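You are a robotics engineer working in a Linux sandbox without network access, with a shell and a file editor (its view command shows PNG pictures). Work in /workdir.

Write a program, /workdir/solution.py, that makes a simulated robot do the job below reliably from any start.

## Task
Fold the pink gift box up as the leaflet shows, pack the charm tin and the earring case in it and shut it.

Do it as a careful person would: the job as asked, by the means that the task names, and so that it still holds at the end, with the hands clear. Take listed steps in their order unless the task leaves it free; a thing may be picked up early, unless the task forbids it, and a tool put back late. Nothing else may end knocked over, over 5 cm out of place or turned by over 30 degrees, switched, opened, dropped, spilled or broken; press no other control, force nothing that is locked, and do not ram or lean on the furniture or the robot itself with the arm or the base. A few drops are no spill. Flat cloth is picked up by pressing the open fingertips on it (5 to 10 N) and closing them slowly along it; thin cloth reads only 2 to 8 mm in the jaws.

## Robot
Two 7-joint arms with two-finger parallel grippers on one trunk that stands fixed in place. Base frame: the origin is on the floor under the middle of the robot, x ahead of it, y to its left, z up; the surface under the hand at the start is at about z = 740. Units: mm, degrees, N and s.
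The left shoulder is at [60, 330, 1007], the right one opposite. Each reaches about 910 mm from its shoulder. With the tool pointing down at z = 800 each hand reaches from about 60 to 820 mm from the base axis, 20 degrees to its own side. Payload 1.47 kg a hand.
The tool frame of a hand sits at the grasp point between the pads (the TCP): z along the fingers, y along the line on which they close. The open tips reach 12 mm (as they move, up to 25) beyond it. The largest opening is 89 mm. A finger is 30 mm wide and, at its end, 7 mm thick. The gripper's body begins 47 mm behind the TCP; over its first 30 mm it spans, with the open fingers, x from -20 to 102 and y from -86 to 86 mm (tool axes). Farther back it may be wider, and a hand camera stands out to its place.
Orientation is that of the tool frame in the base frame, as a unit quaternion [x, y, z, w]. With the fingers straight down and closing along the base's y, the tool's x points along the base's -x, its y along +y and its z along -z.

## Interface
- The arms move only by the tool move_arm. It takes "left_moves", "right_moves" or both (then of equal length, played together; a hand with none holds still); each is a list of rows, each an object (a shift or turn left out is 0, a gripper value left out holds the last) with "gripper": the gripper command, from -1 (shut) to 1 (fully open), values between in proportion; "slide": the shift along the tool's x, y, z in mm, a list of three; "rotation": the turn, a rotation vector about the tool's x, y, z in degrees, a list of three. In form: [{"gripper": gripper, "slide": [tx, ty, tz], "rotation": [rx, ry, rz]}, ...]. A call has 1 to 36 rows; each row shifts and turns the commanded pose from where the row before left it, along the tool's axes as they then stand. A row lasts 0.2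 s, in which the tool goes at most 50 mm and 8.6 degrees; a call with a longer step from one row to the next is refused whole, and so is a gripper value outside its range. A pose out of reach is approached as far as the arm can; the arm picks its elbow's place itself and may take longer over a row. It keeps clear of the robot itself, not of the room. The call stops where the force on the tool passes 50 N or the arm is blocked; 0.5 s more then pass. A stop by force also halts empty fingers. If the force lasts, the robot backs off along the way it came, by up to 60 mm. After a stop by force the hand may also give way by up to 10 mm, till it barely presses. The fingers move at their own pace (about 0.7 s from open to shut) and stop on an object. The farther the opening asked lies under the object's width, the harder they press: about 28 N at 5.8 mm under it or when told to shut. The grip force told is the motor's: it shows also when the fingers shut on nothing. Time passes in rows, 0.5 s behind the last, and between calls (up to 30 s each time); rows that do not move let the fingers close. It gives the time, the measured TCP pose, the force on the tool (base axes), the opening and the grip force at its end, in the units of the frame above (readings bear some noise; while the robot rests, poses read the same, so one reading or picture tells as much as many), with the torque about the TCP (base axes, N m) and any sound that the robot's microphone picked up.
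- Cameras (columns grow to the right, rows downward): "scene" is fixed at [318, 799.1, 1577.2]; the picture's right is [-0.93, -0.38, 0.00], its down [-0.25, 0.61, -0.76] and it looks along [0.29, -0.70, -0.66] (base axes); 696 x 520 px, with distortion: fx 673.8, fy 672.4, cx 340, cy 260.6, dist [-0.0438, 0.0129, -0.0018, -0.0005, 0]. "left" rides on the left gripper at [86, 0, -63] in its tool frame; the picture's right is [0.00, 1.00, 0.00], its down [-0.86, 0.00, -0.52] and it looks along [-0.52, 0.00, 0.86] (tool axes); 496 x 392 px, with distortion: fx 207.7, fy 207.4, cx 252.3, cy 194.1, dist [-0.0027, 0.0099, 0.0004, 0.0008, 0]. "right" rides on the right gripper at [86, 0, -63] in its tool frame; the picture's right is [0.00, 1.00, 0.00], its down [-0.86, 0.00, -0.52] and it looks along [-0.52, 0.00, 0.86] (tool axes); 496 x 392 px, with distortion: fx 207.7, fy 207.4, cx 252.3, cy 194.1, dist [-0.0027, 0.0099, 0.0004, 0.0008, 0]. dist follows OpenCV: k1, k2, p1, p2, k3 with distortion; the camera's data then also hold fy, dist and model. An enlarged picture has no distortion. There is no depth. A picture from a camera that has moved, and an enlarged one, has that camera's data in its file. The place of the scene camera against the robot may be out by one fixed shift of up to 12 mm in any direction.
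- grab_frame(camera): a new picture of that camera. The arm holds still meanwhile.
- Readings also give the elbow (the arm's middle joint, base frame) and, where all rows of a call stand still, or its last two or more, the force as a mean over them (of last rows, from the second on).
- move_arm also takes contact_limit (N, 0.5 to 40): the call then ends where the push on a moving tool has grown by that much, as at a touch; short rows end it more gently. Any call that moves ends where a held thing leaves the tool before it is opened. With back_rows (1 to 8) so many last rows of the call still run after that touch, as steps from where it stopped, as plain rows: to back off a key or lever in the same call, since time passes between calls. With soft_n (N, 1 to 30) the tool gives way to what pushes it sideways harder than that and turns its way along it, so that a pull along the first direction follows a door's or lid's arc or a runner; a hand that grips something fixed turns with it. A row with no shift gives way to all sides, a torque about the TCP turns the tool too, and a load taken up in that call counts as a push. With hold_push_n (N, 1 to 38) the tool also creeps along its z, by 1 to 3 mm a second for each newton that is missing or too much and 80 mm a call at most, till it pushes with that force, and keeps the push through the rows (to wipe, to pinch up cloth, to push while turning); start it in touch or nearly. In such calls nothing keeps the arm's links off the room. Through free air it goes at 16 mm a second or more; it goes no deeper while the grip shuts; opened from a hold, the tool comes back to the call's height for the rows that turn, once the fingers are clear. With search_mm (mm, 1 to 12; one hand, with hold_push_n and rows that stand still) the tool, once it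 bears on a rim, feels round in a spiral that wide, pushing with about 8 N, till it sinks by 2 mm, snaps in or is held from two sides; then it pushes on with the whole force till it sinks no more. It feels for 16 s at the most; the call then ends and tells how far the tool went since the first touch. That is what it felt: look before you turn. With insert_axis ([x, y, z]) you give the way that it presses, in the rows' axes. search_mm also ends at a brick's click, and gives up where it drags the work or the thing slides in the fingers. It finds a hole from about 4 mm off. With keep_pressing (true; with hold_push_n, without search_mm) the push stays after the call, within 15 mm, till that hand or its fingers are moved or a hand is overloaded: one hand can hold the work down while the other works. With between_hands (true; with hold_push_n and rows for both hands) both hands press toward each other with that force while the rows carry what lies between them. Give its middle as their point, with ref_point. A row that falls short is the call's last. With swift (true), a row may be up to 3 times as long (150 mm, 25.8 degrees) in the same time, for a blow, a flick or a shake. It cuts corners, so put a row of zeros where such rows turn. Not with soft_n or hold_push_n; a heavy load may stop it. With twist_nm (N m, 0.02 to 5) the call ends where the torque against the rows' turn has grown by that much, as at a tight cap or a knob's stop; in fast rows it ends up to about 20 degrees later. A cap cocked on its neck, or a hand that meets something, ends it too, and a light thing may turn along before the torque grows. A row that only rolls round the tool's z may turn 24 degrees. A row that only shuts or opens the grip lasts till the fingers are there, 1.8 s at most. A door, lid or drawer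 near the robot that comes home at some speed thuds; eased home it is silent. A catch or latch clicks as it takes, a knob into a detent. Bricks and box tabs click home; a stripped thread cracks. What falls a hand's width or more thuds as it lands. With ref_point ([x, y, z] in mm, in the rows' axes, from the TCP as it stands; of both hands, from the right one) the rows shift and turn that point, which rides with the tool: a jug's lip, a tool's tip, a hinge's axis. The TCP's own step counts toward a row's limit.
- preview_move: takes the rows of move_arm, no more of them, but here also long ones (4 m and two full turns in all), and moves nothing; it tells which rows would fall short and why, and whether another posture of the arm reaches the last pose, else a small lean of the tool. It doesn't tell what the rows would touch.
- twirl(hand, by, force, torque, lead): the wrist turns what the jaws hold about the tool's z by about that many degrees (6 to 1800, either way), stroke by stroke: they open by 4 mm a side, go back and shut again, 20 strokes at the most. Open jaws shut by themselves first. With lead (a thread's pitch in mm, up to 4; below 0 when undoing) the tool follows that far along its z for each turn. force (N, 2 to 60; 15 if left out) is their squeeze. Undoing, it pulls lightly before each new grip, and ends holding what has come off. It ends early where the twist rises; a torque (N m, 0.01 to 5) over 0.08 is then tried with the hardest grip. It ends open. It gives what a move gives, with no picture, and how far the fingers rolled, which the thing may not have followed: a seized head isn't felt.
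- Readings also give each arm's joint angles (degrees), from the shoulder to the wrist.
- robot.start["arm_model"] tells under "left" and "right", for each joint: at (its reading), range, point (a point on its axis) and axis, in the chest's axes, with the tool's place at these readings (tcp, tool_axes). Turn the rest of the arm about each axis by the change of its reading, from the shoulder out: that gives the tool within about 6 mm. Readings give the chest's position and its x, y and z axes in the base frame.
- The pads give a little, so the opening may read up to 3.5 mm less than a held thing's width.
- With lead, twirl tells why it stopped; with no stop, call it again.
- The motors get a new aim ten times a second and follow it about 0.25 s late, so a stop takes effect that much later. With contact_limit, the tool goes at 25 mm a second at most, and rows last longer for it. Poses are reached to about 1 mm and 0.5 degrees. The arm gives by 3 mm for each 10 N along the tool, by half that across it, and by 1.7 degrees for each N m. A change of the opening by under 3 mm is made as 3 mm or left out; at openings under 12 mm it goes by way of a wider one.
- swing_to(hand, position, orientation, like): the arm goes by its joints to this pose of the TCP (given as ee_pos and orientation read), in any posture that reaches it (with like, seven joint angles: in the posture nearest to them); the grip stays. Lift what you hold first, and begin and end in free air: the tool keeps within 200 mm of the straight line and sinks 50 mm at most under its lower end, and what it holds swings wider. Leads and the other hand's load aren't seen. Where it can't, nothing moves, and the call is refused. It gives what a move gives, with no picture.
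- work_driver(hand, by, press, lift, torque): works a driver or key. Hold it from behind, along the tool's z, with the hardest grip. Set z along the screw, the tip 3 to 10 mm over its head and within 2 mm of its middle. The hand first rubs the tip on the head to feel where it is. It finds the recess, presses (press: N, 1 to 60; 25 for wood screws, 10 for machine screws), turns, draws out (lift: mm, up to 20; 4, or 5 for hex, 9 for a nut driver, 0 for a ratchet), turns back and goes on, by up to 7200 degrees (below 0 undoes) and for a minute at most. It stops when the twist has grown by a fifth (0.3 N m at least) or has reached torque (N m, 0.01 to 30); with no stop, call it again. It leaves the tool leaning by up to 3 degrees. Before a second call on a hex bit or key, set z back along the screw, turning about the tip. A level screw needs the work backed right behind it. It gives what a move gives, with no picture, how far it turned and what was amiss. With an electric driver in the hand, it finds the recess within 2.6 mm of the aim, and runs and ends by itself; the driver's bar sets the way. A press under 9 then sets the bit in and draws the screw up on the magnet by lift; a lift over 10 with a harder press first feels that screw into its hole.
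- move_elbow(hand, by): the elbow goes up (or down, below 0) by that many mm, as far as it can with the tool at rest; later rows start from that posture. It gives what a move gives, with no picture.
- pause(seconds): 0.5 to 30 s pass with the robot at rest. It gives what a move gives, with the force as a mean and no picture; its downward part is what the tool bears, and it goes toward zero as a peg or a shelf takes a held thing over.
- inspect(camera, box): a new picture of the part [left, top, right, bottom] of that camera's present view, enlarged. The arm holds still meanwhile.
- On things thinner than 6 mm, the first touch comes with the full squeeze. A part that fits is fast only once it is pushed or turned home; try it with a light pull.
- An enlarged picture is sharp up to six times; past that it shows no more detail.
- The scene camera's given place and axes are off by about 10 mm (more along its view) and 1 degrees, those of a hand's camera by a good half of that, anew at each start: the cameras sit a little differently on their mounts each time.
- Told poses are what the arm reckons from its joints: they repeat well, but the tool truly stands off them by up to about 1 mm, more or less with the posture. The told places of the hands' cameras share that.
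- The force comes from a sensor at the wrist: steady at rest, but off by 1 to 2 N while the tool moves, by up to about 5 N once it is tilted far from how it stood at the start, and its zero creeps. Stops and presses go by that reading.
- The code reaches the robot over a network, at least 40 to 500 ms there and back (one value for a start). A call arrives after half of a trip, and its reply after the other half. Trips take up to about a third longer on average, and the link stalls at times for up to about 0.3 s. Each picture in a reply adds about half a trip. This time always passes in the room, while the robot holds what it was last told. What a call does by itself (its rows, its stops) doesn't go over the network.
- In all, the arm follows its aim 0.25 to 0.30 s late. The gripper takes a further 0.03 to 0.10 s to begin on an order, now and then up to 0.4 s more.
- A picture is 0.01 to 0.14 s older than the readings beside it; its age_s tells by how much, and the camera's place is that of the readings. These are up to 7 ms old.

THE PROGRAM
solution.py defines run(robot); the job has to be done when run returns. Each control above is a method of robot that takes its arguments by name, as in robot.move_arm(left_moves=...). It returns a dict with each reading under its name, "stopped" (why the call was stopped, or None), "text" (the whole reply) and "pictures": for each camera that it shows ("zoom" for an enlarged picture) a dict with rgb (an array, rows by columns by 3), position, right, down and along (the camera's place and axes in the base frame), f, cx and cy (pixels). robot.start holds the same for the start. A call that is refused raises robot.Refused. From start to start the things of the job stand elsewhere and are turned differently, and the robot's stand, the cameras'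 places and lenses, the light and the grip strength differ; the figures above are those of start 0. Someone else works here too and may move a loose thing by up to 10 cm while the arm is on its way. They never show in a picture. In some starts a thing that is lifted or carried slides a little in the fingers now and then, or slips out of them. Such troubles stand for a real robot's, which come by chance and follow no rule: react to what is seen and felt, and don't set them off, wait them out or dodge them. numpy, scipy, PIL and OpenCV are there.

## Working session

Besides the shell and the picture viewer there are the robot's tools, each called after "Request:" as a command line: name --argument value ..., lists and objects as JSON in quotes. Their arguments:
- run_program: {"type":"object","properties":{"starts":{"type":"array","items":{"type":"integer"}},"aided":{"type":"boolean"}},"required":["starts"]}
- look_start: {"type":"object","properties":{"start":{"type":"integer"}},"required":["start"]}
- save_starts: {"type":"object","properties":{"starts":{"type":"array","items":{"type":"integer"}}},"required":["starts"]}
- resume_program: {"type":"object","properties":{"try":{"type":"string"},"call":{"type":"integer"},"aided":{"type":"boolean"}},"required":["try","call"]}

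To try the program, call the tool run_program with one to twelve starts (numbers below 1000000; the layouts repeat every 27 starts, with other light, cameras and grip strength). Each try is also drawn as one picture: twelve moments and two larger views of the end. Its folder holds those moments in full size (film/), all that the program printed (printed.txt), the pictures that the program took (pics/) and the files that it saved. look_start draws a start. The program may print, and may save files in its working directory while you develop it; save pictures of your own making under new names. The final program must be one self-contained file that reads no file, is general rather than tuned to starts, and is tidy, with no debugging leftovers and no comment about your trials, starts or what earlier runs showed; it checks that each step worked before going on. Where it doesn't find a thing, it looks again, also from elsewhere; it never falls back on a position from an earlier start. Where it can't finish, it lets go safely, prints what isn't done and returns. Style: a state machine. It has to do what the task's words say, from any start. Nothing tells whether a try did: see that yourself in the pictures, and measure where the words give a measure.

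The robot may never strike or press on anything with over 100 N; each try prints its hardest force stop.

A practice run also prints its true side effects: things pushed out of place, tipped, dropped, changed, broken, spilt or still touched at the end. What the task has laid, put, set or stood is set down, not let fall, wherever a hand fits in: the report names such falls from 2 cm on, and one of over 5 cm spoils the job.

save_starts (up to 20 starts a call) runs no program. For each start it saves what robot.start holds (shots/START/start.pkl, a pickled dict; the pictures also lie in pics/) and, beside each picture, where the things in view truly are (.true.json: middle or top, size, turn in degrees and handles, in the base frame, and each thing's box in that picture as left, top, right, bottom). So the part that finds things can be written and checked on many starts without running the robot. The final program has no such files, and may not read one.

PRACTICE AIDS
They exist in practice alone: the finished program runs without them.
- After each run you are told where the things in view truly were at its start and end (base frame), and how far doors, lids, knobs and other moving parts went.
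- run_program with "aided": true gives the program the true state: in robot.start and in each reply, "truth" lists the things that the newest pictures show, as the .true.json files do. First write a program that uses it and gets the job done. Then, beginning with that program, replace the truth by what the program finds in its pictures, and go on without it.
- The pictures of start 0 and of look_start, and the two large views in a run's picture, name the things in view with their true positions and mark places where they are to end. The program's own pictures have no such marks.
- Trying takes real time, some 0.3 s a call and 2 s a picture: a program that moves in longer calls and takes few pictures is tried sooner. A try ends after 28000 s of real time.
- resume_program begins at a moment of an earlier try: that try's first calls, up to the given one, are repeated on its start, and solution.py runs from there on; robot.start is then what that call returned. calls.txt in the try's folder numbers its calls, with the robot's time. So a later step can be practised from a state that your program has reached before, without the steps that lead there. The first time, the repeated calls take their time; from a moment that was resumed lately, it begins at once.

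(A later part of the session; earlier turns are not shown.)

```bash
cd /workdir; ls; wc -l src/*.py; cat solution.py; cat logs/070.txt | head -100
```

```text
__pycache__
data
dev.py
devrun.py
estat.py
exp.txt
exp1.py
exp2.py
exp_22.txt
exp_49.txt
exp_76.txt
exp_roll.py
final.py
final_065.py
jl
jstat.py
kin.py
lg
lib.py
logs
looks.py
mont.py
my
p1.py
p2.py
pic.py
pics
rect.py
replay.py
runs
sfun.sh
shots
sm
solution.py
solution_devstub.py
src
src_ctx6
src_ctx7
start0
state
steps.py
sub.py
t1.py
t10.py
t11.py
t12.py
t13.py
t14.py
t15.py
t16.py
t17.py
t18.py
t19.py
t2.py
t3.py
t4.py
t5.py
t6.py
t7.py
t8.py
t9.py
unused.py
   67 src/a_head.py
  172 src/b_arms.py
   97 src/c_box.py
  260 src/d_vision.py
  151 src/e_bench.py
  332 src/f_fold.py
  152 src/g_carry.py
  355 src/h_job.py
 1586 total
exec(open('/workdir/devrun.py').read())
INJ={15:{'crease_front_wall':3,'cut':7},16:{'crease_front_wall':3,'cut':13},4:{'crease_front_wall':3,'cut':21},13:{'tuck_flap':2,'cut':3},19:{'tuck_flap':4}}
def run(robot): devrun(robot,inject=INJ,watch=['press_lid_flush'])
0 /workdir/runs/069_start15 Sun Dec 27 20:24:33 2026
26 == survey P1 447.0 [-0.   0.1  0.2  4.2  0.4  2.5] [  0.1   0.6   0.1   3.7   1.5 -17.7] -> clear_space | true [503.0, 45.0, 741.0] -117.0 err[-0.9  0.3] 0.2 
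31 take[('charm', array([511.5, 266.7]), 3.7, [514.0, 267.0, 749.0]), ('earri', array([ 449.1, -183.8]), 3.4, [449.0, -184.0, 748.0])] l[-201.3  -93.4    4.4] F[-0.  -0.1  0.3] oF[ 0.1 -0.2  0.1] w50.2 | true [503.0, 45.0, 741.0] -117.0 err[-0.9  0.3] 0.2 
35    stop stopped in row 7 (left hand): the force on the tool changed 
37 set_down[('charm', array([549.1, 381.4]), inf, [552.0, 381.0, 748.0]), ('earri', array([ 449.1, -183.8]), 3.4, [449.0, -184.0, 748.0])] l[-320.  -110.2   79.2] F[ 0.1 -0.1 -0. ] oF[0.2 0.  0.1] w72.3 | true [503.0, 45.0, 741.0] -117.0 err[-0.9  0.3] 0.2 
44 take[('charm', array([549.1, 381.4]), inf, [552.0, 381.0, 748.0]), ('earri', array([ 448.9, -184.4]), 3.6, [449.0, -184.0, 749.0])] r[229.8  54.7   4.5] F[0.3 0.2 0.4] oF[-0.3 -0.2  0.2] w45.2 | true [503.0, 45.0, 741.0] -117.0 err[-0.9  0.3] 0.2 
48    stop stopped in row 7 (right hand): the force on the tool changed
50 set_down[('charm', array([549.1, 381.4]), inf, [552.0, 381.0, 748.0]), ('earri', array([ 504.5, -335.5]), inf, [505.0, -335.0, 748.0])] r[339.7 172.8  79.2] F[ 0.4  0.1 -0.2] oF[-0.1 -0.4  0.4] w68.0 | true [503.0, 45.0, 741.0] -117.0 err[-0.9  0.3] 0.2 
52 == clear_space -> place_blank | true [503.0, 45.0, 741.0] -117.0 err[-0.9  0.3] 0.2 
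55 look 0.99 | true [503.0, 45.0, 741.0] -117.0 err[-0.7 -0.5] 0.2 
60 press r[113.9  51.3   3.2] F[ 2.4 -1.6 12.1] oF[-0.3 -3.6 10.4] w0.0 | true [503.0, 46.0, 741.0] -117.0 err[ 0.2 -0. ] 0.2 
62 == place_blank -> place_blank | true [456.0, 6.0, 742.0] -94.0 err[ 6. -9.] 4.0 
65 look 0.99 | true [456.0, 6.0, 742.0] -94.0 err[0.3 0.7] -0.3 
70 press r[115.7  31.9   3.2] F[ 2.1 -2.7 10.2] oF[-1.6 -2.8 10.4] w0.0 | true [456.0, 6.0, 741.0] -94.0 err[0.3 0.7] -0.3 
72 == place_blank -> place_blank | true [449.0, 1.0, 742.0] -91.0 err[ 1. -2.] 1.0 
75 look 0.98 | true [449.0, 1.0, 742.0] -91.0 err[-0.6  0.7] -0.3 
75 == place_blank -> fold_sides | true [449.0, 1.0, 742.0] -91.0 err[-0.6  0.7] -0.3 
80 press r[125.8  27.  189.9] F[ 0.2 -0.7  0. ] oF[-1.6 -4.4 27.5] w0.0 | true [449.0, 1.0, 741.0] -91.0 err[-0.6  0.7] -0.3 
81 look 0.90 | true [449.0, 1.0, 741.0] -91.0 err[-0.2  0.9] -0.3 
86 lift_edge r[119.8  -2.1  53.6] F[0.1 0.1 0.2] oF[-1.9 -4.  27.7] w0.0 | true [449.0, 2.0, 741.0] -91.0 err[0.8 0.9] -0.3 RS=24/0
89 sweep r[136.5  -1.8  25.9] F[ 0.3 -0.3  0. ] oF[-2.1 -4.  27.6] w0.0 | true [450.0, 2.0, 741.0] -91.0 err[ 0.8 -0.1] -0.3 RS=72/0
91 look 0.89 | true [450.0, 2.0, 741.0] -91.0 err[0.1 0.2] -0.3 RS=72/72
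95 press r[37.  -1.7  6.8] F[ 2.  -4.  22.1] oF[-0.4  0.   0.2] w0.0 | true [448.0, 2.0, 741.0] -91.0 err[0.1 2.2] -0.3 RS=72/72
96 look 0.89 | true [448.0, 2.0, 741.0] -91.0 err[-0.8  0.1] -0.3 RS=72/70
102 lift_edge l[-119.4   -1.1   55.2] F[-0.2 -0.   0.6] oF[ 3.3 -4.1 23.2] w0.0 | true [449.0, 2.0, 741.0] -91.0 err[-0.8 -0.9] -0.3 RS=72/70 LS=24/0
105 sweep l[-136.8   -0.6   25.7] F[-0.4 -0.2  0.6] oF[ 2.9 -3.2 22.4] w0.0 | true [449.0, 2.0, 741.0] -91.0 err[-0.8 -0.9] -0.3 RS=72/70 LS=71/0
107 look 0.89 | true [449.0, 2.0, 741.0] -91.0 err[-0.4  0.1] -0.2 RS=72/71 LS=71/71
107 == fold_sides -> fold_ears | true [449.0, 2.0, 741.0] -91.0 err[-0.4  0.1] -0.2 RS=72/71 LS=71/71
110 sweep_ear l[-32.4 -51.   15.4] F[-0.3 -0.2  0.5] oF[ 2.2 -2.9 21.7] w0.0 | true [449.0, 2.0, 741.0] -91.0 err[-0.4  0.1] -0.2 RS=72/71 LS=63/71 LFE=119/0
113 sweep_ear l[-32.7  49.2  15. ] F[-0.2 -0.2  0.3] oF[ 2.2 -2.7 21.7] w0.0 | true [449.0, 2.0, 741.0] -91.0 err[-0.4  0.1] -0.2 RS=72/71 LS=60/71 LFE=79/0 LBE=121/0
115 look 0.87 | true [449.0, 2.0, 741.0] -91.0 err[-0.6  0.4] -0.2 RS=72/70 LS=60/61 LFE=79/80 LBE=90/91
120 press r[126.2  27.1 190.5] F[ 0.1 -0.3  0.1] oF[-0.8 -5.3 25.4] w0.0 | true [448.0, 1.0, 741.0] -91.0 err[-1.6  1.4] -0.2 RS=72/70 LS=60/61 LFE=79/80 LBE=90/91
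121 look 0.88 | true [448.0, 1.0, 741.0] -91.0 err[-0.8  1.1] -0.3 RS=72/72 LS=60/61 LFE=79/79 LBE=90/91
124 sweep_ear r[ 33.5 -51.9  14.4] F[ 0.3 -0.5  0. ] oF[-0.5 -4.6 25. ] w0.0 | true [449.0, 1.0, 741.0] -91.0 err[-0.8  0.1] -0.3 RS=65/72 RFE=119/0 LS=60/61 LFE=79/79 LBE=90/91
127 sweep_ear r[34.3 48.8 14.3] F[ 0.5  0.3 -0.1] oF[-0.6 -4.2 24.6] w0.0 | true [449.0, 1.0, 741.0] -91.0 err[-0.8  0.1] -0.3 RS=57/72 RFE=80/0 RBE=120/0 LS=60/61 LFE=79/79 LBE=90/91
129 look 0.86 | true [449.0, 1.0, 741.0] -91.0 err[-0.4  0.6] -0.3 RS=57/57 RFE=80/79 RBE=91/91 LS=60/61 LFE=79/79 LBE=90/91
132 stand_sides | true [448.0, 1.0, 742.0] -91.0 err[-0.5  1.6] -0.3 RS=73/57 RFE=80/79 RBE=91/91 LS=72/61 LFE=79/79 LBE=90/91
135 look 0.95 | true [448.0, 1.0, 742.0] -91.0 err[-0.1  0.7] -0.2 RS=73/73 RFE=80/79 RBE=91/91 LS=72/72 LFE=79/79 LBE=90/91
135 == fold_ears -> roll_front_wall | true [448.0, 1.0, 742.0] -91.0 err[-0.1  0.7] -0.2 RS=73/73 RFE=80/79 RBE=91/91 LS=72/72 LFE=79/79 LBE=90/91
139 press r[126.4  27.1 190.5] F[ 0.2 -0.2  0.4] oF[-0.7 -4.8 21.4] w0.0 | true [448.0, 1.0, 741.0] -91.0 err[-0.1  0.7] -0.2 RS=72/73 RFE=80/79 RBE=91/91 LS=72/72 LFE=79/79 LBE=90/91
140 look 0.87 | true [448.0, 1.0, 741.0] -91.0 err[-0.1  0.8] -0.1 RS=72/73 RFE=80/79 RBE=91/91 LS=72/72 LFE=79/79 LBE=90/91
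144    !! INJECT crease_front_wall
144 crease_front_wall TROUBLE the arm was stopped: passed its limit (injected) | true [453.0, 1.0, 741.0] -90.0 err[ 0.  -4.2] -1.1 FW=5/0 WT=8/0 IW=7/0 RS=72/73 RFE=80/79 RBE=91/91 LS=72/72 LFE=79/79 LBE=90/91
144 roll_front_wall TROUBLE the arm was stopped: passed its limit (injected) | true [453.0, 1.0, 741.0] -90.0 err[ 0.  -4.2] -1.1 FW=5/0 WT=8/0 IW=7/0 RS=72/73 RFE=80/79 RBE=91/91 LS=72/72 LFE=79/79 LBE=90/91
152 look 0.93 | true [450.0, 3.0, 741.0] -90.0 err[-0.7 -0.1] 0.1 RS=72/72 RFE=80/80 RBE=91/91 LS=72/72 LFE=79/78 LBE=90/91
152 recover | true [450.0, 3.0, 741.0] -90.0 err[-0.7 -0.1] 0.1 RS=72/72 RFE=80/80 RBE=91/91 LS=72/72 LFE=79/78 LBE=90/91
157 press r[124.7  24.  190.4] F[ 0.1 -0.1  0. ] oF[-1.8 -5.9 21.2] w0.0 | true [450.0, 3.0, 741.0] -90.0 err[-0.7 -0.1] 0.1 RS=72/72 RFE=80/80 RBE=91/91 LS=72/72 LFE=79/78 LBE=90/91
158 look 0.86 | true [450.0, 3.0, 741.0] -90.0 err[-0.2  0.8] 0.1 RS=72/73 RFE=80/80 RBE=91/91 LS=72/73 LFE=79/78 LBE=90/91
161    stop stopped in row 3 (right hand): the force on the tool changed
161 crease_front_wall TROUBLE the finger has not got under the front end | true [450.0, 3.0, 741.0] -90.0 err[-0.2  0.8] 0.1 RS=72/73 RFE=80/80 RBE=91/91 LS=72/73 LFE=79/78 LBE=90/91
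161 roll_front_wall TROUBLE the finger has not got under the front end | true [450.0, 3.0, 741.0] -90.0 err[-0.2  0.8] 0.1 RS=72/73 RFE=80/80 RBE=91/91 LS=72/73 LFE=79/78 LBE=90/91
169 look 0.92 | true [450.0, 3.0, 741.0] -90.0 err[-0.5  0.3] 0.1 RS=72/72 RFE=80/80 RBE=91/91 LS=72/72 LFE=79/78 LBE=90/91
169 recover | true [450.0, 3.0, 741.0] -90.0 err[-0.5  0.3] 0.1 RS=72/72 RFE=80/80 RBE=91/91 LS=72/72 LFE=79/78 LBE=90/91
173 press r[123.7  23.8 190.4] F[ 0.1 -0.2  0.2] oF[-2.6 -5.4 19.4] w0.0 | true [450.0, 3.0, 741.0] -90.0 err[-0.5  0.3] 0.1 RS=72/72 RFE=80/80 RBE=91/91 LS=72/72 LFE=79/78 LBE=90/91
174 look 0.86 | true [450.0, 3.0, 741.0] -90.0 err[-0.3  1.1] 0.1 RS=72/72 RFE=80/80 RBE=91/91 LS=72/72 LFE=79/79 LBE=90/91
177    stop stopped in row 3 (right hand): the force on the tool changed
177 crease_front_wall TROUBLE the finger has not got under the front end | true [451.0, 3.0, 741.0] -90.0 err[-0.3  0.1] 0.1 RS=72/72 RFE=80/80 RBE=91/91 LS=72/72 LFE=79/79 LBE=90/91
177 roll_front_wall TROUBLE the finger has not got under the front end | true [451.0, 3.0, 741.0] -90.0 err[-0.3  0.1] 0.1 RS=72/72 RFE=80/80 RBE=91/91 LS=72/72 LFE=79/79 LBE=90/91
185 look 0.94 | true [451.0, 3.0, 741.0] -90.0 err[-0.4  0.1] 0.0 RS=72/72 RFE=80/80 RBE=91/91 LS=72/72 LFE=79/78 LBE=90/91
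185 recover | true [451.0, 3.0, 741.0] -90.0 err[-0.4  0.1] 0.0 RS=72/72 RFE=80/80 RBE=91/91 LS=72/72 LFE=79/78 LBE=90/91
190 press r[124.4  24.8 191. ] F[ 0.2 -0.3  0.1] oF[-2.3 -4.2 20.5] w0.0 | true [451.0, 3.0, 741.0] -90.0 err[-0.4  0.1] 0.0 RS=72/72 RFE=80/80 RBE=91/91 LS=72/72 LFE=79/78 LBE=90/91
191 look 0.87 | true [451.0, 3.0, 741.0] -90.0 err[0.  0.6] 0.0 RS=72/72 RFE=80/80 RBE=91/91 LS=72/72 LFE=79/78 LBE=90/91
194    stop stopped in row 3 (right hand): the force on the tool changed
194 crease_front_wall TROUBLE the finger has not got under the front end | true [451.0, 3.0, 741.0] -90.0 err[0.  0.6] 0.0 RS=72/72 RFE=80/80 RBE=91/91 LS=71/72 LFE=79/78 LBE=90/91
194 roll_front_wall TROUBLE the finger has not got under the front end | true [451.0, 3.0, 741.0] -90.0 err[0.  0.6] 0.0 RS=72/72 RFE=80/80 RBE=91/91 LS=71/72 LFE=79/78 LBE=90/91
200 end t=472 Sun Dec 27 20:37:19 2026 | true [451.0, 2.0, 741.0] -90.0 err[-1.   0.6] 0.0 RS=72/72 RFE=80/80 RBE=91/91 LS=71/72 LFE=79/78 LBE=90/91
```

```bash
cd /workdir; cat src/a_*.py src/b_*.py
```

```text
"""Fold the pink gift box, pack the charm tin and the earring case, and shut it.

The job is a state machine (class Job). Each state looks at the box with a hand camera, does one
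step of the leaflet, and checks the result before it names the next state.

Box frame: origin under the middle of the base, +x to the right side wall, +y to the lid, z up.
Units are mm, degrees and N.
"""
import re
from collections import Counter, namedtuple
from itertools import product

import cv2
import numpy as np
from scipy.spatial.transform import Rotation

X, Y, Z = np.eye(3)
TABLE = 740.0
LEFT, RIGHT = 'left', 'right'
HANDS = (LEFT, RIGHT)
OTHER = {LEFT: RIGHT, RIGHT: LEFT}
SHOULDER = {LEFT: np.array([60.0, 330.0, 1007.0]), RIGHT: np.array([60.0, -330.0, 1007.0])}
OUTWARD = {LEFT: Y, RIGHT: -Y}


class Trouble(Exception):
    """A step did not go as it should."""


# ---------------------------------------------------------------------------------- geometry

def unit(v):
    return np.asarray(v, float) / np.linalg.norm(v)


def cos_sin(angle):
    return np.array([np.cos(np.radians(angle)), np.sin(np.radians(angle))])


def turn_about(axis, angle):
    return Rotation.from_rotvec(unit(axis) * np.radians(angle)).as_matrix()


def turn_z(angle):
    c, s = cos_sin(angle)
    return np.array([[c, -s, 0], [s, c, 0], [0, 0, 1]])


def wrap(angle):
    return (angle + 180) % 360 - 180


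def bearing(v):
    return np.degrees(np.arctan2(v[1], v[0]))


def level(v):
    return np.array([v[0], v[1], 0.0])


def downward(camera, lean=(0, 0)):
    """Tool axes: fingers down, camera toward `camera`, hand leaning by `lean` (degrees in x, y)."""
    x = unit(level(camera))
    axes = np.column_stack([x, np.cross(-Z, x), -Z])
    angle = np.hypot(lean[0], lean[1])
    return turn_about(np.cross(Z, level(lean)), angle) @ axes if angle else axes


# -------------------------------------------------------------------------------------- arms

SHUT, WIDE = 0.0, 88.7
WRIST_BEHIND_TCP, FULL_REACH = 247.0, 700.0
Pose = namedtuple('Pose', 'p axes opening', defaults=(None, None, None))
STILL = [Pose()]


def finger_reach(opening):
    """How far the fingertips stand beyond the TCP."""
    return np.interp(opening, [0, 20, 40, 60, 75, WIDE], [24.5, 25.2, 23.9, 20.8, 16.9, 12])


def wrist_distance(hand, pose):
    return np.linalg.norm(pose.p - pose.axes[:, 2] * WRIST_BEHIND_TCP - SHOULDER[hand])


def elbow_up_joints(model, chest, pose):
    """Joint angles for a pose, with the elbow over the line from the shoulder to the wrist."""
    at, limits = np.radians(model['at']), np.radians(model['range'])
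    points, axes = np.array(model['point']) + chest, np.array(model['axis'])

    def forward(q):
        turn, shift, joints = np.eye(3), np.zeros(3), []
        for point, axis, change in zip(points, axes, q - at):
            joints.append((turn @ point + shift, turn @ axis))
            own = Rotation.from_rotvec(axis * change).as_matrix()
            shift, turn = shift + turn @ (point - own @ point), turn @ own
        return turn @ (model['tcp'] + chest) + shift, turn @ np.array(model['tool_axes']).T, joints

    heading = np.radians(bearing(pose.p - points[0])) * axes[0][2]
    q = np.array([heading, 0.3, 0, 1.8, 0, 1.1, 0])
    for _ in range(100):
        p, tool, joints = forward(q)
        error = np.r_[(pose.p - p) / 300, Rotation.from_matrix(pose.axes @ tool.T).as_rotvec()]
        slope = np.array([np.r_[np.cross(axis, p - point) / 300, axis] for point, axis in joints]).T
        slope[:, 2] = 0
        change = slope.T @ np.linalg.solve(slope @ slope.T + 1e-4 * np.eye(6), error)
        q = np.clip(q + change / max(1, np.abs(change).max() / 0.4), *limits.T)
    return np.degrees(q).tolist()


class Arms:
    """Moves the hands through poses in the base frame and keeps the newest readings."""

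    def __init__(self, robot):
        self.robot = robot
        self.reading = robot.start
        self.aim = {hand: self.pose(hand) for hand in HANDS}
        self.clicks = 0

    def pose(self, hand):
        axes = Rotation.from_quat(self.reading[hand + '_orientation']).as_matrix()
        return Pose(np.array(self.reading[hand + '_ee_pos'], float), axes)

    def width(self, hand):
        return self.reading[hand + '_width']

    def grips(self, hand):
        return self.width(hand) > 1 and self.reading[hand + '_gripper_force'] > 5

    def force(self, hand):
        return np.array(self.reading.get(hand + '_mean force', self.reading[hand + '_ft_force']))

    def tip(self, hand):
        p, axes, _ = self.pose(hand)
        return p + axes[:, 2] * finger_reach(self.width(hand))

    def settle(self, hand):
        """Take the measured pose for the commanded one; the hand must bear no load."""
        self.aim[hand] = self.pose(hand)

    def _call(self, control, **arguments):
        self.reading = getattr(self.robot, control)(**arguments)
        for heard in re.findall(r'heard:.*', self.reading['text']):
            self.clicks += heard.count('click')
        return self.reading

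    def _interpolate(self, paths, step, turn_step):
        """Each hand's poses row by row, with no row longer than `step` and `turn_step`."""
        rows = {hand: [self.aim[hand]] for hand in paths}
        for i in range(max(map(len, paths.values()))):
            legs, count = {}, 1
            for hand, path in paths.items():
                start, goal = rows[hand][-1], path[min(i, len(path) - 1)]
                shift = np.zeros(3) if goal.p is None else goal.p - start.p
                end_axes = start.axes if goal.axes is None else goal.axes
                turn = Rotation.from_matrix(start.axes.T @ end_axes).as_rotvec()
                legs[hand] = start, shift, turn, goal.opening
                count = max(count, np.linalg.norm(shift) / step, np.degrees(np.linalg.norm(turn)) / turn_step)
            for hand, (start, shift, turn, opening) in legs.items():
                for part in np.linspace(0, 1, int(np.ceil(count)) + 1)[1:]:
                    axes = start.axes @ Rotation.from_rotvec(turn * part).as_matrix()
                    rows[hand].append(Pose(start.p + shift * part, axes, opening))
        return rows

    @staticmethod
    def _row(start, end):
        row = {'slide': (start.axes.T @ (end.p - start.p)).tolist(),
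               'rotation': Rotation.from_matrix(start.axes.T @ end.axes).as_rotvec(degrees=True).tolist()}
        if end.opening is not None:
            row['gripper'] = float(np.clip(2 * end.opening / WIDE - 1, -1, 1))
        return row

    def move_both(self, paths, step=40, turn=8, touch=None, carrying=False):
        """Follow the paths. False if a touch of `touch` N, or the loss of a load, ended them."""
        rows = self._interpolate(paths, step, turn)
        options = {'contact_limit': touch} if touch else {}
        while (count := min(36, len(next(iter(rows.values()))) - 1)) > 0:
            moves = {hand + '_moves': [self._row(*poses[i:i + 2]) for i in range(count)]
                     for hand, poses in rows.items()}
            reply = self._call('move_arm', **moves, **options)
            stop, short = reply['stopped'], 'out of reach' in reply['text']
            if not stop and not short:
                rows = {hand: poses[count:] for hand, poses in rows.items()}
                self.aim.update({hand: Pose(*poses[0][:2]) for hand, poses in rows.items()})
                continue
            idle = {hand: [aim] for hand, aim in self.aim.items() if hand not in rows}
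            for hand in HANDS if stop else rows:
                self.settle(hand)
            if short:
                raise Trouble('a pose is out of reach')
            if 'left the tool' in stop and not carrying:
                done = re.search(r'row (\d+)', stop)
                done = int(done.group(1)) if done else count
                rest = {hand: poses[done:] for hand, poses in rows.items()}
                return self.move_both({**idle, **rest}, step, turn, touch)
            if 'left the tool' in stop or (touch and 'passed its limit' not in stop):
                return False
            raise Trouble('the arm was stopped: ' + stop)
        return True

    def move(self, hand, path, **options):
        return self.move_both({hand: path}, **options)

    def shift(self, hand, by, **options):
        return self.move(hand, [Pose(self.aim[hand].p + by)] + STILL * 2, **options)

    def grip(self, hand, opening):
        return self.move(hand, [Pose(opening=opening)] * 3)

    def travel(self, hand, goal, height, down=False):
        """Go up, across with the fingertips at least `height` over the table, and down if asked."""
        def lifted(pose):
            tip = pose.p + pose.axes[:, 2] * finger_reach(SHUT)
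            p = pose.p + Z * max(0, TABLE + height - tip[2])
            too_far = wrist_distance(hand, Pose(p, pose.axes)) - max(FULL_REACH, wrist_distance(hand, pose))
            return p + unit(level(SHOULDER[hand] - p)) * max(0, too_far)

        def roll(pose):
            return wrap(bearing(pose.axes[:, 0]) - bearing(pose.p - SHOULDER[hand]))

        start = self.aim[hand]
        path = [Pose(lifted(start))]
        turn = roll(goal) - roll(start)
        if abs(turn) > 120:
            path.append(Pose((lifted(start) + lifted(goal)) / 2, turn_z(turn / 2) @ start.axes))
        path.append(goal._replace(p=lifted(goal)))
        self.move(hand, path + ([goal] if down else []) + STILL)

    def swing(self, hand, goal, like=None):
        """Go by the joints to a pose in free air, in the elbow-up posture unless `like` gives another."""
        start = self.robot.start
        like = like or elbow_up_joints(start['arm_model'][hand], np.array(start['chest position']), goal)
        reply = self._call('swing_to', hand=hand, position=goal.p.tolist(), like=like,
                           orientation=Rotation.from_matrix(goal.axes).as_quat().tolist())
        self.settle(hand)
        if reply['stopped']:
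            raise Trouble('the arm was stopped: ' + reply['stopped'])
```

```bash
cd /workdir; cat src/c_*.py src/d_*.py
```

```text
# ----------------------------------------------------------------------------------- the box

CARD = 2.7
HALF_WIDTH, HALF_DEPTH, WALL = 81.45, 66.5, 51.15
EAR_HINGE, WALL_TOP, INNER_WALL, LID, FLAP = 63.15, 6.75, 49.6, 122.95, 43.5
WING_HINGE, WING_MIDDLE, TAB = 77.05, 194.0, 45.0
SIDE = {RIGHT: 1, LEFT: -1}
Panel = namedtuple('Panel', 'parent hinge outward outline')


def _panels():
    """The panels of the flat blank, each after the one that it is hinged to."""
    def both_halves(*corners):
        return np.array(corners + tuple((-x, y) for x, y in corners[::-1]), float)

    front, back = -HALF_DEPTH - WALL, HALF_DEPTH + WALL
    inner, flap = front - WALL_TOP, back + LID
    panels = {
        'base': Panel(None, X, X, both_halves((80.1, -HALF_DEPTH), (80.1, HALF_DEPTH))),
        'front wall': Panel('base', -Y * HALF_DEPTH, -Y, both_halves((82.8, front - 1), (82.8, -HALF_DEPTH))),
        'wall top': Panel('front wall', Y * front, -Y, both_halves((79, inner), (79, front))),
        'inner wall': Panel('wall top', Y * inner, -Y, both_halves(
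            (27, -174), (29, -177), (61, -177), (63, -174), (75.5, -174), (79, inner))),
        'back wall': Panel('base', Y * HALF_DEPTH, Y, both_halves((HALF_WIDTH, HALF_DEPTH), (HALF_WIDTH, back))),
        'lid': Panel('back wall', Y * back, Y, both_halves((75.7, back), (75.7, flap))),
        'flap': Panel('lid', Y * flap, Y, both_halves((72.5, flap), (61, flap + FLAP)))}
    side = np.array([(HALF_WIDTH, -64), (132.7, -64), (132.7, 64), (HALF_WIDTH, 64)])
    ears = {end: np.array([(84.7, EAR_HINGE), (131, EAR_HINGE), (131, tip - 19.5), (121, tip), (84.7, tip)]) * (1, y)
            for end, y, tip in (('front', -1, 123.5), ('back', 1, 121.8))}
    wing = np.array([(WING_HINGE, 123.5), (85, 125.5), (94, 131), (103.5, 141.5), (109.5, 151), (120.2, 171.3),
                     (120.2, 217.5), (WING_HINGE, 234.5)])
    for name, x in SIDE.items():
        panels[name + ' side'] = Panel('base', X * x * HALF_WIDTH, X * x, side * (x, 1))
        panels[name + ' wing'] = Panel('lid', X * x * WING_HINGE, X * x, wing * (x, 1))
        for end, y in (('front', -1), ('back', 1)):
            panels[f'{name} {end} ear'] = Panel(name + ' side', Y * y * EAR_HINGE, Y * y, ears[end] * (x, 1))
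    return panels


PANELS = _panels()


class Box:
    """Where the box stands and how far each of its panels is folded."""

    def __init__(self, x, y, yaw, folds=None):
        self.x, self.y, self.yaw = x, y, yaw
        self.folds = dict(folds or dict.fromkeys(PANELS, 0.0))
        self.origin, self.axes = np.array([x, y, TABLE]), turn_z(yaw)

    def moved(self, dx=0, dy=0, turn=0):
        return Box(self.x + dx, self.y + dy, wrap(self.yaw + turn), self.folds)

    def folded(self, folds):
        return Box(self.x, self.y, self.yaw, {**self.folds, **folds})

    def is_near(self, other, shift, turn):
        return np.linalg.norm(self.origin - other.origin) < shift and abs(wrap(self.yaw - other.yaw)) < turn

    def lid_rise(self):
        """The angle at which the lid's end stands over the back wall's hinge."""
        wall = self.folds['back wall']
        return bearing(WALL * cos_sin(wall) + LID * cos_sin(wall + self.folds['lid']))

    def place(self, points):
        return self.origin + np.asarray(points, float) @ self.axes.T

    def local(self, points):
        return (np.asarray(points, float) - self.origin) @ self.axes

    def pose(self, tip, axes, opening=SHUT):
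        """The tool's pose with its fingertips at `tip`; both are given in the box frame."""
        axes = self.axes @ axes
        return Pose(self.place(tip) - axes[:, 2] * finger_reach(opening), axes, opening)

    def frames(self):
        """For each panel, the turn and shift that take points of the flat blank to their places."""
        frames = {None: (self.axes, self.origin)}
        for name, panel in PANELS.items():
            turn, shift = frames[panel.parent]
            own = turn_about((panel.outward[1], -panel.outward[0], 0), self.folds[name])
            hinge = panel.hinge + Z * CARD / 2
            frames[name] = turn @ own, shift + turn @ (hinge - own @ hinge)
        del frames[None]
        return frames

    def faces(self, eye):
        """For each panel, the corners of the face that is turned toward `eye`, flat and in place."""
        faces = {}
        for name, (turn, shift) in self.frames().items():
            outline = PANELS[name].outline
            inner_face = (eye - shift) @ turn[:, 2] > CARD / 2
            flat = np.column_stack([outline, np.full(len(outline), CARD * inner_face)])
            faces[name] = flat, flat @ turn.T + shift
        return faces


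# ------------------------------------------------------------------------------------ vision

MAP_CORNER, MAP_SIZE, MAP_STEP = np.array([0.0, -760.0]), (380, 290), 4.0
FAR_LIMIT = 1010.0
PINK, DARK = 0.09, 0.18


class View:
    """A picture in colours relative to the table's, with the camera that took it."""

    def __init__(self, camera, picture, mount=np.zeros(6)):
        self.camera, self.picture = camera, picture
        self.remount(mount)
        rgb = picture['rgb'].astype(np.float32)
        self.shape = rgb.shape[:2]
        xs, ys = np.meshgrid(np.arange(420, 800, 6.0), np.arange(-480, 450, 6.0))
        seen = self.sample(rgb, self.project(np.stack([xs, ys, xs * 0 + TABLE], -1))).reshape(-1, 3)
        seen = seen[seen[:, 1] > 0]
        low, high = np.percentile(seen[:, 1], [75, 95]) if len(seen) else (0, 0)
        white = np.median(seen[(seen[:, 1] >= low) & (seen[:, 1] <= high)], axis=0) if len(seen) else 255
        self.colour = rgb / np.float32(white)
        red, green, blue = np.moveaxis(self.colour, -1, 0)
        self.pink = red - green
        self.lit = (self.colour.max(axis=-1) > 0.3).astype(np.float32)
        is_pink = (self.pink > PINK * np.maximum(red, 0.6) * 1.5) & (blue < red) & (blue > 0.75 * green)
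        self.evidence = np.where(is_pink, 1, -self.lit).astype(np.float32)

    def remount(self, mount):
        """Correct the told camera by a turn (degrees) and a shift in its own axes."""
        told = np.column_stack([self.picture[axis] for axis in ('right', 'down', 'along')])
        self.axes = told @ Rotation.from_rotvec(np.radians(mount[:3])).as_matrix()
        self.eye = self.picture['position'] + told @ mount[3:]

    def project(self, points):
        """Pixels of points in the base frame; those far out of view land outside the picture."""
        local = (points - self.eye) @ self.axes
        x, y = (np.clip(local[..., i] / np.maximum(local[..., 2], 1), -1.9, 1.9) for i in (0, 1))
        k1, k2, p1, p2, k3 = self.picture.get('dist', (0,) * 5)
        r2 = x * x + y * y
        gain = np.maximum(1 + r2 * (k1 + r2 * (k2 + r2 * k3)), 0.8)
        u = x * gain + 2 * p1 * x * y + p2 * (r2 + 2 * x * x)
        v = y * gain + 2 * p2 * x * y + p1 * (r2 + 2 * y * y)
        f = self.picture['f']
        return np.stack([self.picture['cx'] + f * u, self.picture['cy'] + self.picture.get('fy', f) * v], -1)

    def rays(self, pixels):
        f = self.picture['f']
        lens = np.array([[f, 0, self.picture['cx']], [0, self.picture.get('fy', f), self.picture['cy']], [0, 0, 1]])
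        ideal = cv2.undistortPoints(pixels.astype(float), lens, np.array(self.picture.get('dist', (0.0,) * 5)))
        return cv2.convertPointsToHomogeneous(ideal)[:, 0] @ self.axes.T

    @staticmethod
    def sample(image, pixels):
        return cv2.remap(image, pixels.astype(np.float32), None, cv2.INTER_LINEAR)

    def silhouette(self, polygons):
        mask = np.zeros(self.shape, np.uint8)
        for corners in polygons:
            cv2.fillPoly(mask, [np.round(self.project(corners) * 16).astype(np.int32)], 1, shift=4)
        return mask

    def agreement(self, box):
        """Pink pixels less other pixels within the box's silhouette."""
        mask = self.silhouette(placed for _, placed in box.faces(self.eye).values())
        return self.evidence[mask > 0].sum()


def map_points(height):
    """The points of a grid over the table; rows run along x and columns along y."""
    columns, rows = np.meshgrid(np.arange(MAP_SIZE[0]), np.arange(MAP_SIZE[1]))
    return np.stack([MAP_CORNER[0] + rows * MAP_STEP, MAP_CORNER[1] + columns * MAP_STEP,
                     np.full(rows.shape, TABLE + height)], -1)


def locate(views, box, turns):
    """Shift the box, and turn it by one of `turns`, to where it covers the most pink."""
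    grid = map_points(CARD)
    seen = np.clip(sum(view.sample(view.evidence, view.project(grid)) for view in views), -1, 1)
    seen[grid[..., 0] > FAR_LIMIT] = 0
    half, eye, best = 76, views[0].eye, (-np.inf, box)
    seen = np.pad(seen, half)
    for turn in turns:
        shadow = np.zeros((2 * half + 1,) * 2, np.float32)
        for _, placed in box.moved(turn=turn).faces(eye).values():
            cast = eye + (placed - eye) * ((TABLE + CARD - eye[2]) / (placed[:, 2:] - eye[2]))
            cells = (cast - box.origin)[:, 1::-1] / MAP_STEP + half
            cv2.fillPoly(shadow, [np.round(cells * 16).astype(np.int32)], 1, shift=4)
        _, score, _, (column, row) = cv2.minMaxLoc(cv2.matchTemplate(seen, shadow, cv2.TM_CCORR))
        if score / shadow.sum() > best[0]:
            x, y, _ = grid[row, column]
            best = score / shadow.sum(), box.moved(x - box.x, y - box.y, turn)
    return best[1]


Edges = namedtuple('Edges', 'panel flat pixel normal found')


def find_edges(view, box, reach):
    """Points on the box's silhouette, and where pink ends within `reach` pixels of each."""
    faces = box.faces(view.eye)
    panel, flat, pixel, normal = [], [], [], []
    for index, (corners, placed) in enumerate(faces.values()):
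        outline = view.project(placed)
        sense = np.sign(cv2.contourArea(outline.astype(np.float32), oriented=True))
        for i in range(len(corners)):
            along = outline[i] - outline[i - 1]
            count = int((np.linalg.norm(along) - 3) / 4)
            for part in (np.arange(count) + 1) / (count + 1):
                panel.append(index)
                flat.append(corners[i - 1] + (corners[i] - corners[i - 1]) * part)
                pixel.append(placed[i - 1] + (placed[i] - placed[i - 1]) * part)
                normal.append(sense * unit([along[1], -along[0]]))
    panel, flat, normal = np.array(panel, int), np.reshape(flat, (-1, 3)), np.reshape(normal, (-1, 2))
    pixel = view.project(np.reshape(pixel, (-1, 3)))
    if not len(pixel):
        return Edges(panel, flat, pixel, normal, panel > 0)

    def across(image, offsets, start=pixel):
        return view.sample(image, start[:, None] + normal[:, None] * np.reshape(offsets, (1, -1, 1)))

    covered = view.silhouette(placed for _, placed in faces.values())
    free = ~across(covered, [2.5, 4, 6]).any(axis=1) & across(covered, [-1.5, -3]).all(axis=1)
    steps = np.arange(-reach, reach + 0.1, 0.5)
    inside, outside = across(view.pink, steps - 2), across(view.pink, steps + 2)
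    drop = np.where((outside < 0.45 * inside) & (across(view.lit, steps + 4) > 0.9), inside - outside, 0)
    best = (drop * (1 - 0.3 * np.abs(steps) / reach)).argmax(axis=1)
    edge = pixel + normal * steps[best][:, None]
    near = np.arange(-2.75, 2.8, 0.5)
    for _ in range(2):
        slope = np.maximum(across(view.pink, near - 0.5, edge) - across(view.pink, near + 0.5, edge), 0) ** 2
        edge = edge + normal * (slope @ near / (slope.sum(axis=1) + 1e-9))[:, None]
    found = drop.max(axis=1) > PINK
    keep = free & (found | (across(view.lit, [-3, 4]).min(axis=1) > 0.9))
    return Edges(panel[keep], flat[keep], edge[keep], normal[keep], found[keep])


def edge_errors(view, frames, edges):
    turns, shifts = (np.array(part)[edges.panel] for part in zip(*frames.values()))
    placed = np.einsum('nij,nj->ni', turns.reshape(-1, 3, 3), edges.flat) + shifts.reshape(-1, 3)
    return ((view.project(placed) - edges.pixel) * edges.normal).sum(axis=1)


def fit(views, box, free=(), mounts=None, reaches=(10, 5, 3, 2)):
    """Fit the box's place, the folds named in `free` and any camera `mounts` to the edges seen.

    Gives the box and the share of its visible silhouette that lies on an edge."""
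    cameras = sorted({view.camera for view in views}) if mounts is not None else []
    spread = np.array([30.0] * 3 + [8.0] * len(free) + [0.7, 0.7, 0.7, 5, 5, 10] * len(cameras))
    values = np.concatenate([np.zeros(3 + len(free))] + [mounts[camera] for camera in cameras])

    def apply(values):
        for camera, mount in zip(cameras, values[3 + len(free):].reshape(-1, 6)):
            mounts[camera] = mount.copy()
        for view in views if cameras else ():
            view.remount(mounts[view.camera])
        return box.moved(*values[:3]).folded({n: box.folds[n] + v for n, v in zip(free, values[3:])})

    def errors(values):
        frames = apply(values).frames()
        return np.concatenate([edge_errors(view, frames, seen) for view, seen in zip(views, edges)])

    for reach in reaches:
        edges = [find_edges(view, apply(values), reach) for view in views]
        found = np.concatenate([seen.found for seen in edges])
        for _ in range(3):
            error = errors(values)
            slope = np.array([errors(values + nudge) - error for nudge in np.eye(len(values)) * 0.01]).T / 0.01
            weighted = slope.T * found / (1 + (error / (0.25 * reach)) ** 2) ** 2
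            values = values - np.linalg.solve(weighted @ slope + np.diag(spread ** -2),
                                              weighted @ error + values / spread ** 2)
    on_edge = found & (np.abs(errors(values)) < 1.5)
    return apply(values), on_edge.sum() / max(len(on_edge), 40)


def read_folds(view, box, names):
    """The box with the named folds as suits the picture; where several angles do, those expected."""
    def merit(folds):
        return view.agreement(box.folded(folds)) - 1.5 * sum(abs(folds[n] - box.folds[n]) for n in folds)

    for name in (name for name in PANELS if name in names):
        chain = [n for n in (PANELS[name].parent, name) if n in names]
        step = 5 * len(chain)
        angles = product(*(np.arange((box.folds[n] + 2) % step - 2, 121, step) for n in chain))
        box = box.folded(max((dict(zip(chain, pair)) for pair in angles), key=merit))
    return box


def table_edge(views):
    """The x of the table's near edge, where its even colour first changes toward the robot."""
    xs, ys = np.meshgrid(np.arange(500, 240, -2.0), np.arange(-400, 400, 4.0), indexing='ij')
    changes = []
    for view in views:
        pixels = view.project(np.stack([xs, ys, xs * 0 + TABLE], -1))
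        colour = view.sample(view.colour, pixels)
        plain = (view.sample(view.evidence, pixels) < -0.99) & (np.ptp(colour, axis=-1) < 0.25)
        change = np.abs(np.log((colour[4:] + 0.02) / (colour[:-4] + 0.02))).max(axis=-1)
        changes.append(np.ma.masked_array(change, ~(plain[4:] & plain[:-4])))
    changes = np.ma.concatenate(changes, axis=1)
    change = np.ma.median(changes, axis=1).filled(0) * (changes.count(axis=1) > 25)
    first = np.argmax(change > max(0.4 * change.max(), 0.04))
    if change[first] <= 0.04:
        raise Trouble("the table's edge is not to be seen")
    return xs[first + np.argmax(change[first:first + 5]) + 2, 0]


def purple(red, green, blue):
    return (blue - green > 0.17 * blue + 0.03) & (red > green) & (blue > np.maximum(red, DARK))


def gold(red, green, blue):
    return (green - blue > 0.25 * green + 0.02) & (red > np.maximum(green, DARK))


def teal(red, green, blue):
    return (green - red > 0.25 * green + 0.02) & (blue > np.maximum(red, DARK))


ITEM_HEIGHT = 17.0
Item = namedtuple('Item', 'name length width faces')  # faces: a colour, and how far down the sides it goes
TIN = Item('charm tin', 50, 50, ((purple, 7), (gold, 10)))
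CASE = Item('earring case', 70, 46, ((teal, 12),))
Sighting = namedtuple('Sighting', 'p heading misfit')


def find_item(view, item, floor=0):
    """The middle of the item's foot and the heading of its length, or None if it is not in view."""
    colours = np.moveaxis(cv2.resize(view.colour, None, fx=2, fy=2), -1, 0)
    top, best = TABLE + floor + ITEM_HEIGHT, None
    for has_colour, depth in item.faces:
        mask = cv2.morphologyEx(has_colour(*colours).astype(np.uint8), cv2.MORPH_CLOSE, np.ones((5, 5)))
        for contour in cv2.findContours(mask, cv2.RETR_EXTERNAL, cv2.CHAIN_APPROX_SIMPLE)[0]:
            rays = view.rays(contour / 2 - 0.25)
            if cv2.contourArea(contour) < 240 or rays[:, 2].max() > -0.2:
                continue
            hull = cv2.convexHull(np.float32(view.eye + rays * (top - view.eye[2]) / rays[:, 2:])[:, :2].copy())
            parallax = (view.eye[:2] - hull.mean(axis=0)) * depth / (view.eye[2] - top + depth)
            area, face = cv2.intersectConvexConvex(hull, np.float32(hull - parallax))
            if area <= 0:
                continue
            (x, y), size, heading = cv2.minAreaRect(face)
            misfit = abs(max(size) - item.length) + abs(min(size) - item.width)
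            if 250 < x < 850 and abs(y) < 620 and misfit < (best.misfit if best else 25):
                best = Sighting(np.array([x, y, TABLE + floor]), heading + 90 * (size[1] > size[0]), misfit)
    return best


def find_in_hand(view, item, tool):
    """How far a held item's middle has slid along the tool's x, from where its two ends are seen."""
    has_colour, depth = item.faces[0]
    xs, ys = np.meshgrid(np.arange(-80, 70, 0.5), (-3, 0, 3))
    points = tool.p + np.stack([xs, ys, 0 * xs], -1) @ tool.axes.T
    covered = xs[0, has_colour(*np.moveaxis(view.sample(view.colour, view.project(points)), -1, 0)).all(axis=0)]
    if len(covered) < 20:
        return 0
    x, _, z = (view.eye - tool.p) @ tool.axes
    far, near = (covered[[0, -1]] - x) / z
    drop = (item.length + near * depth) / (far - near)
    return x - far * drop + item.length / 2 if 2 < drop + z < 26 else 0
```

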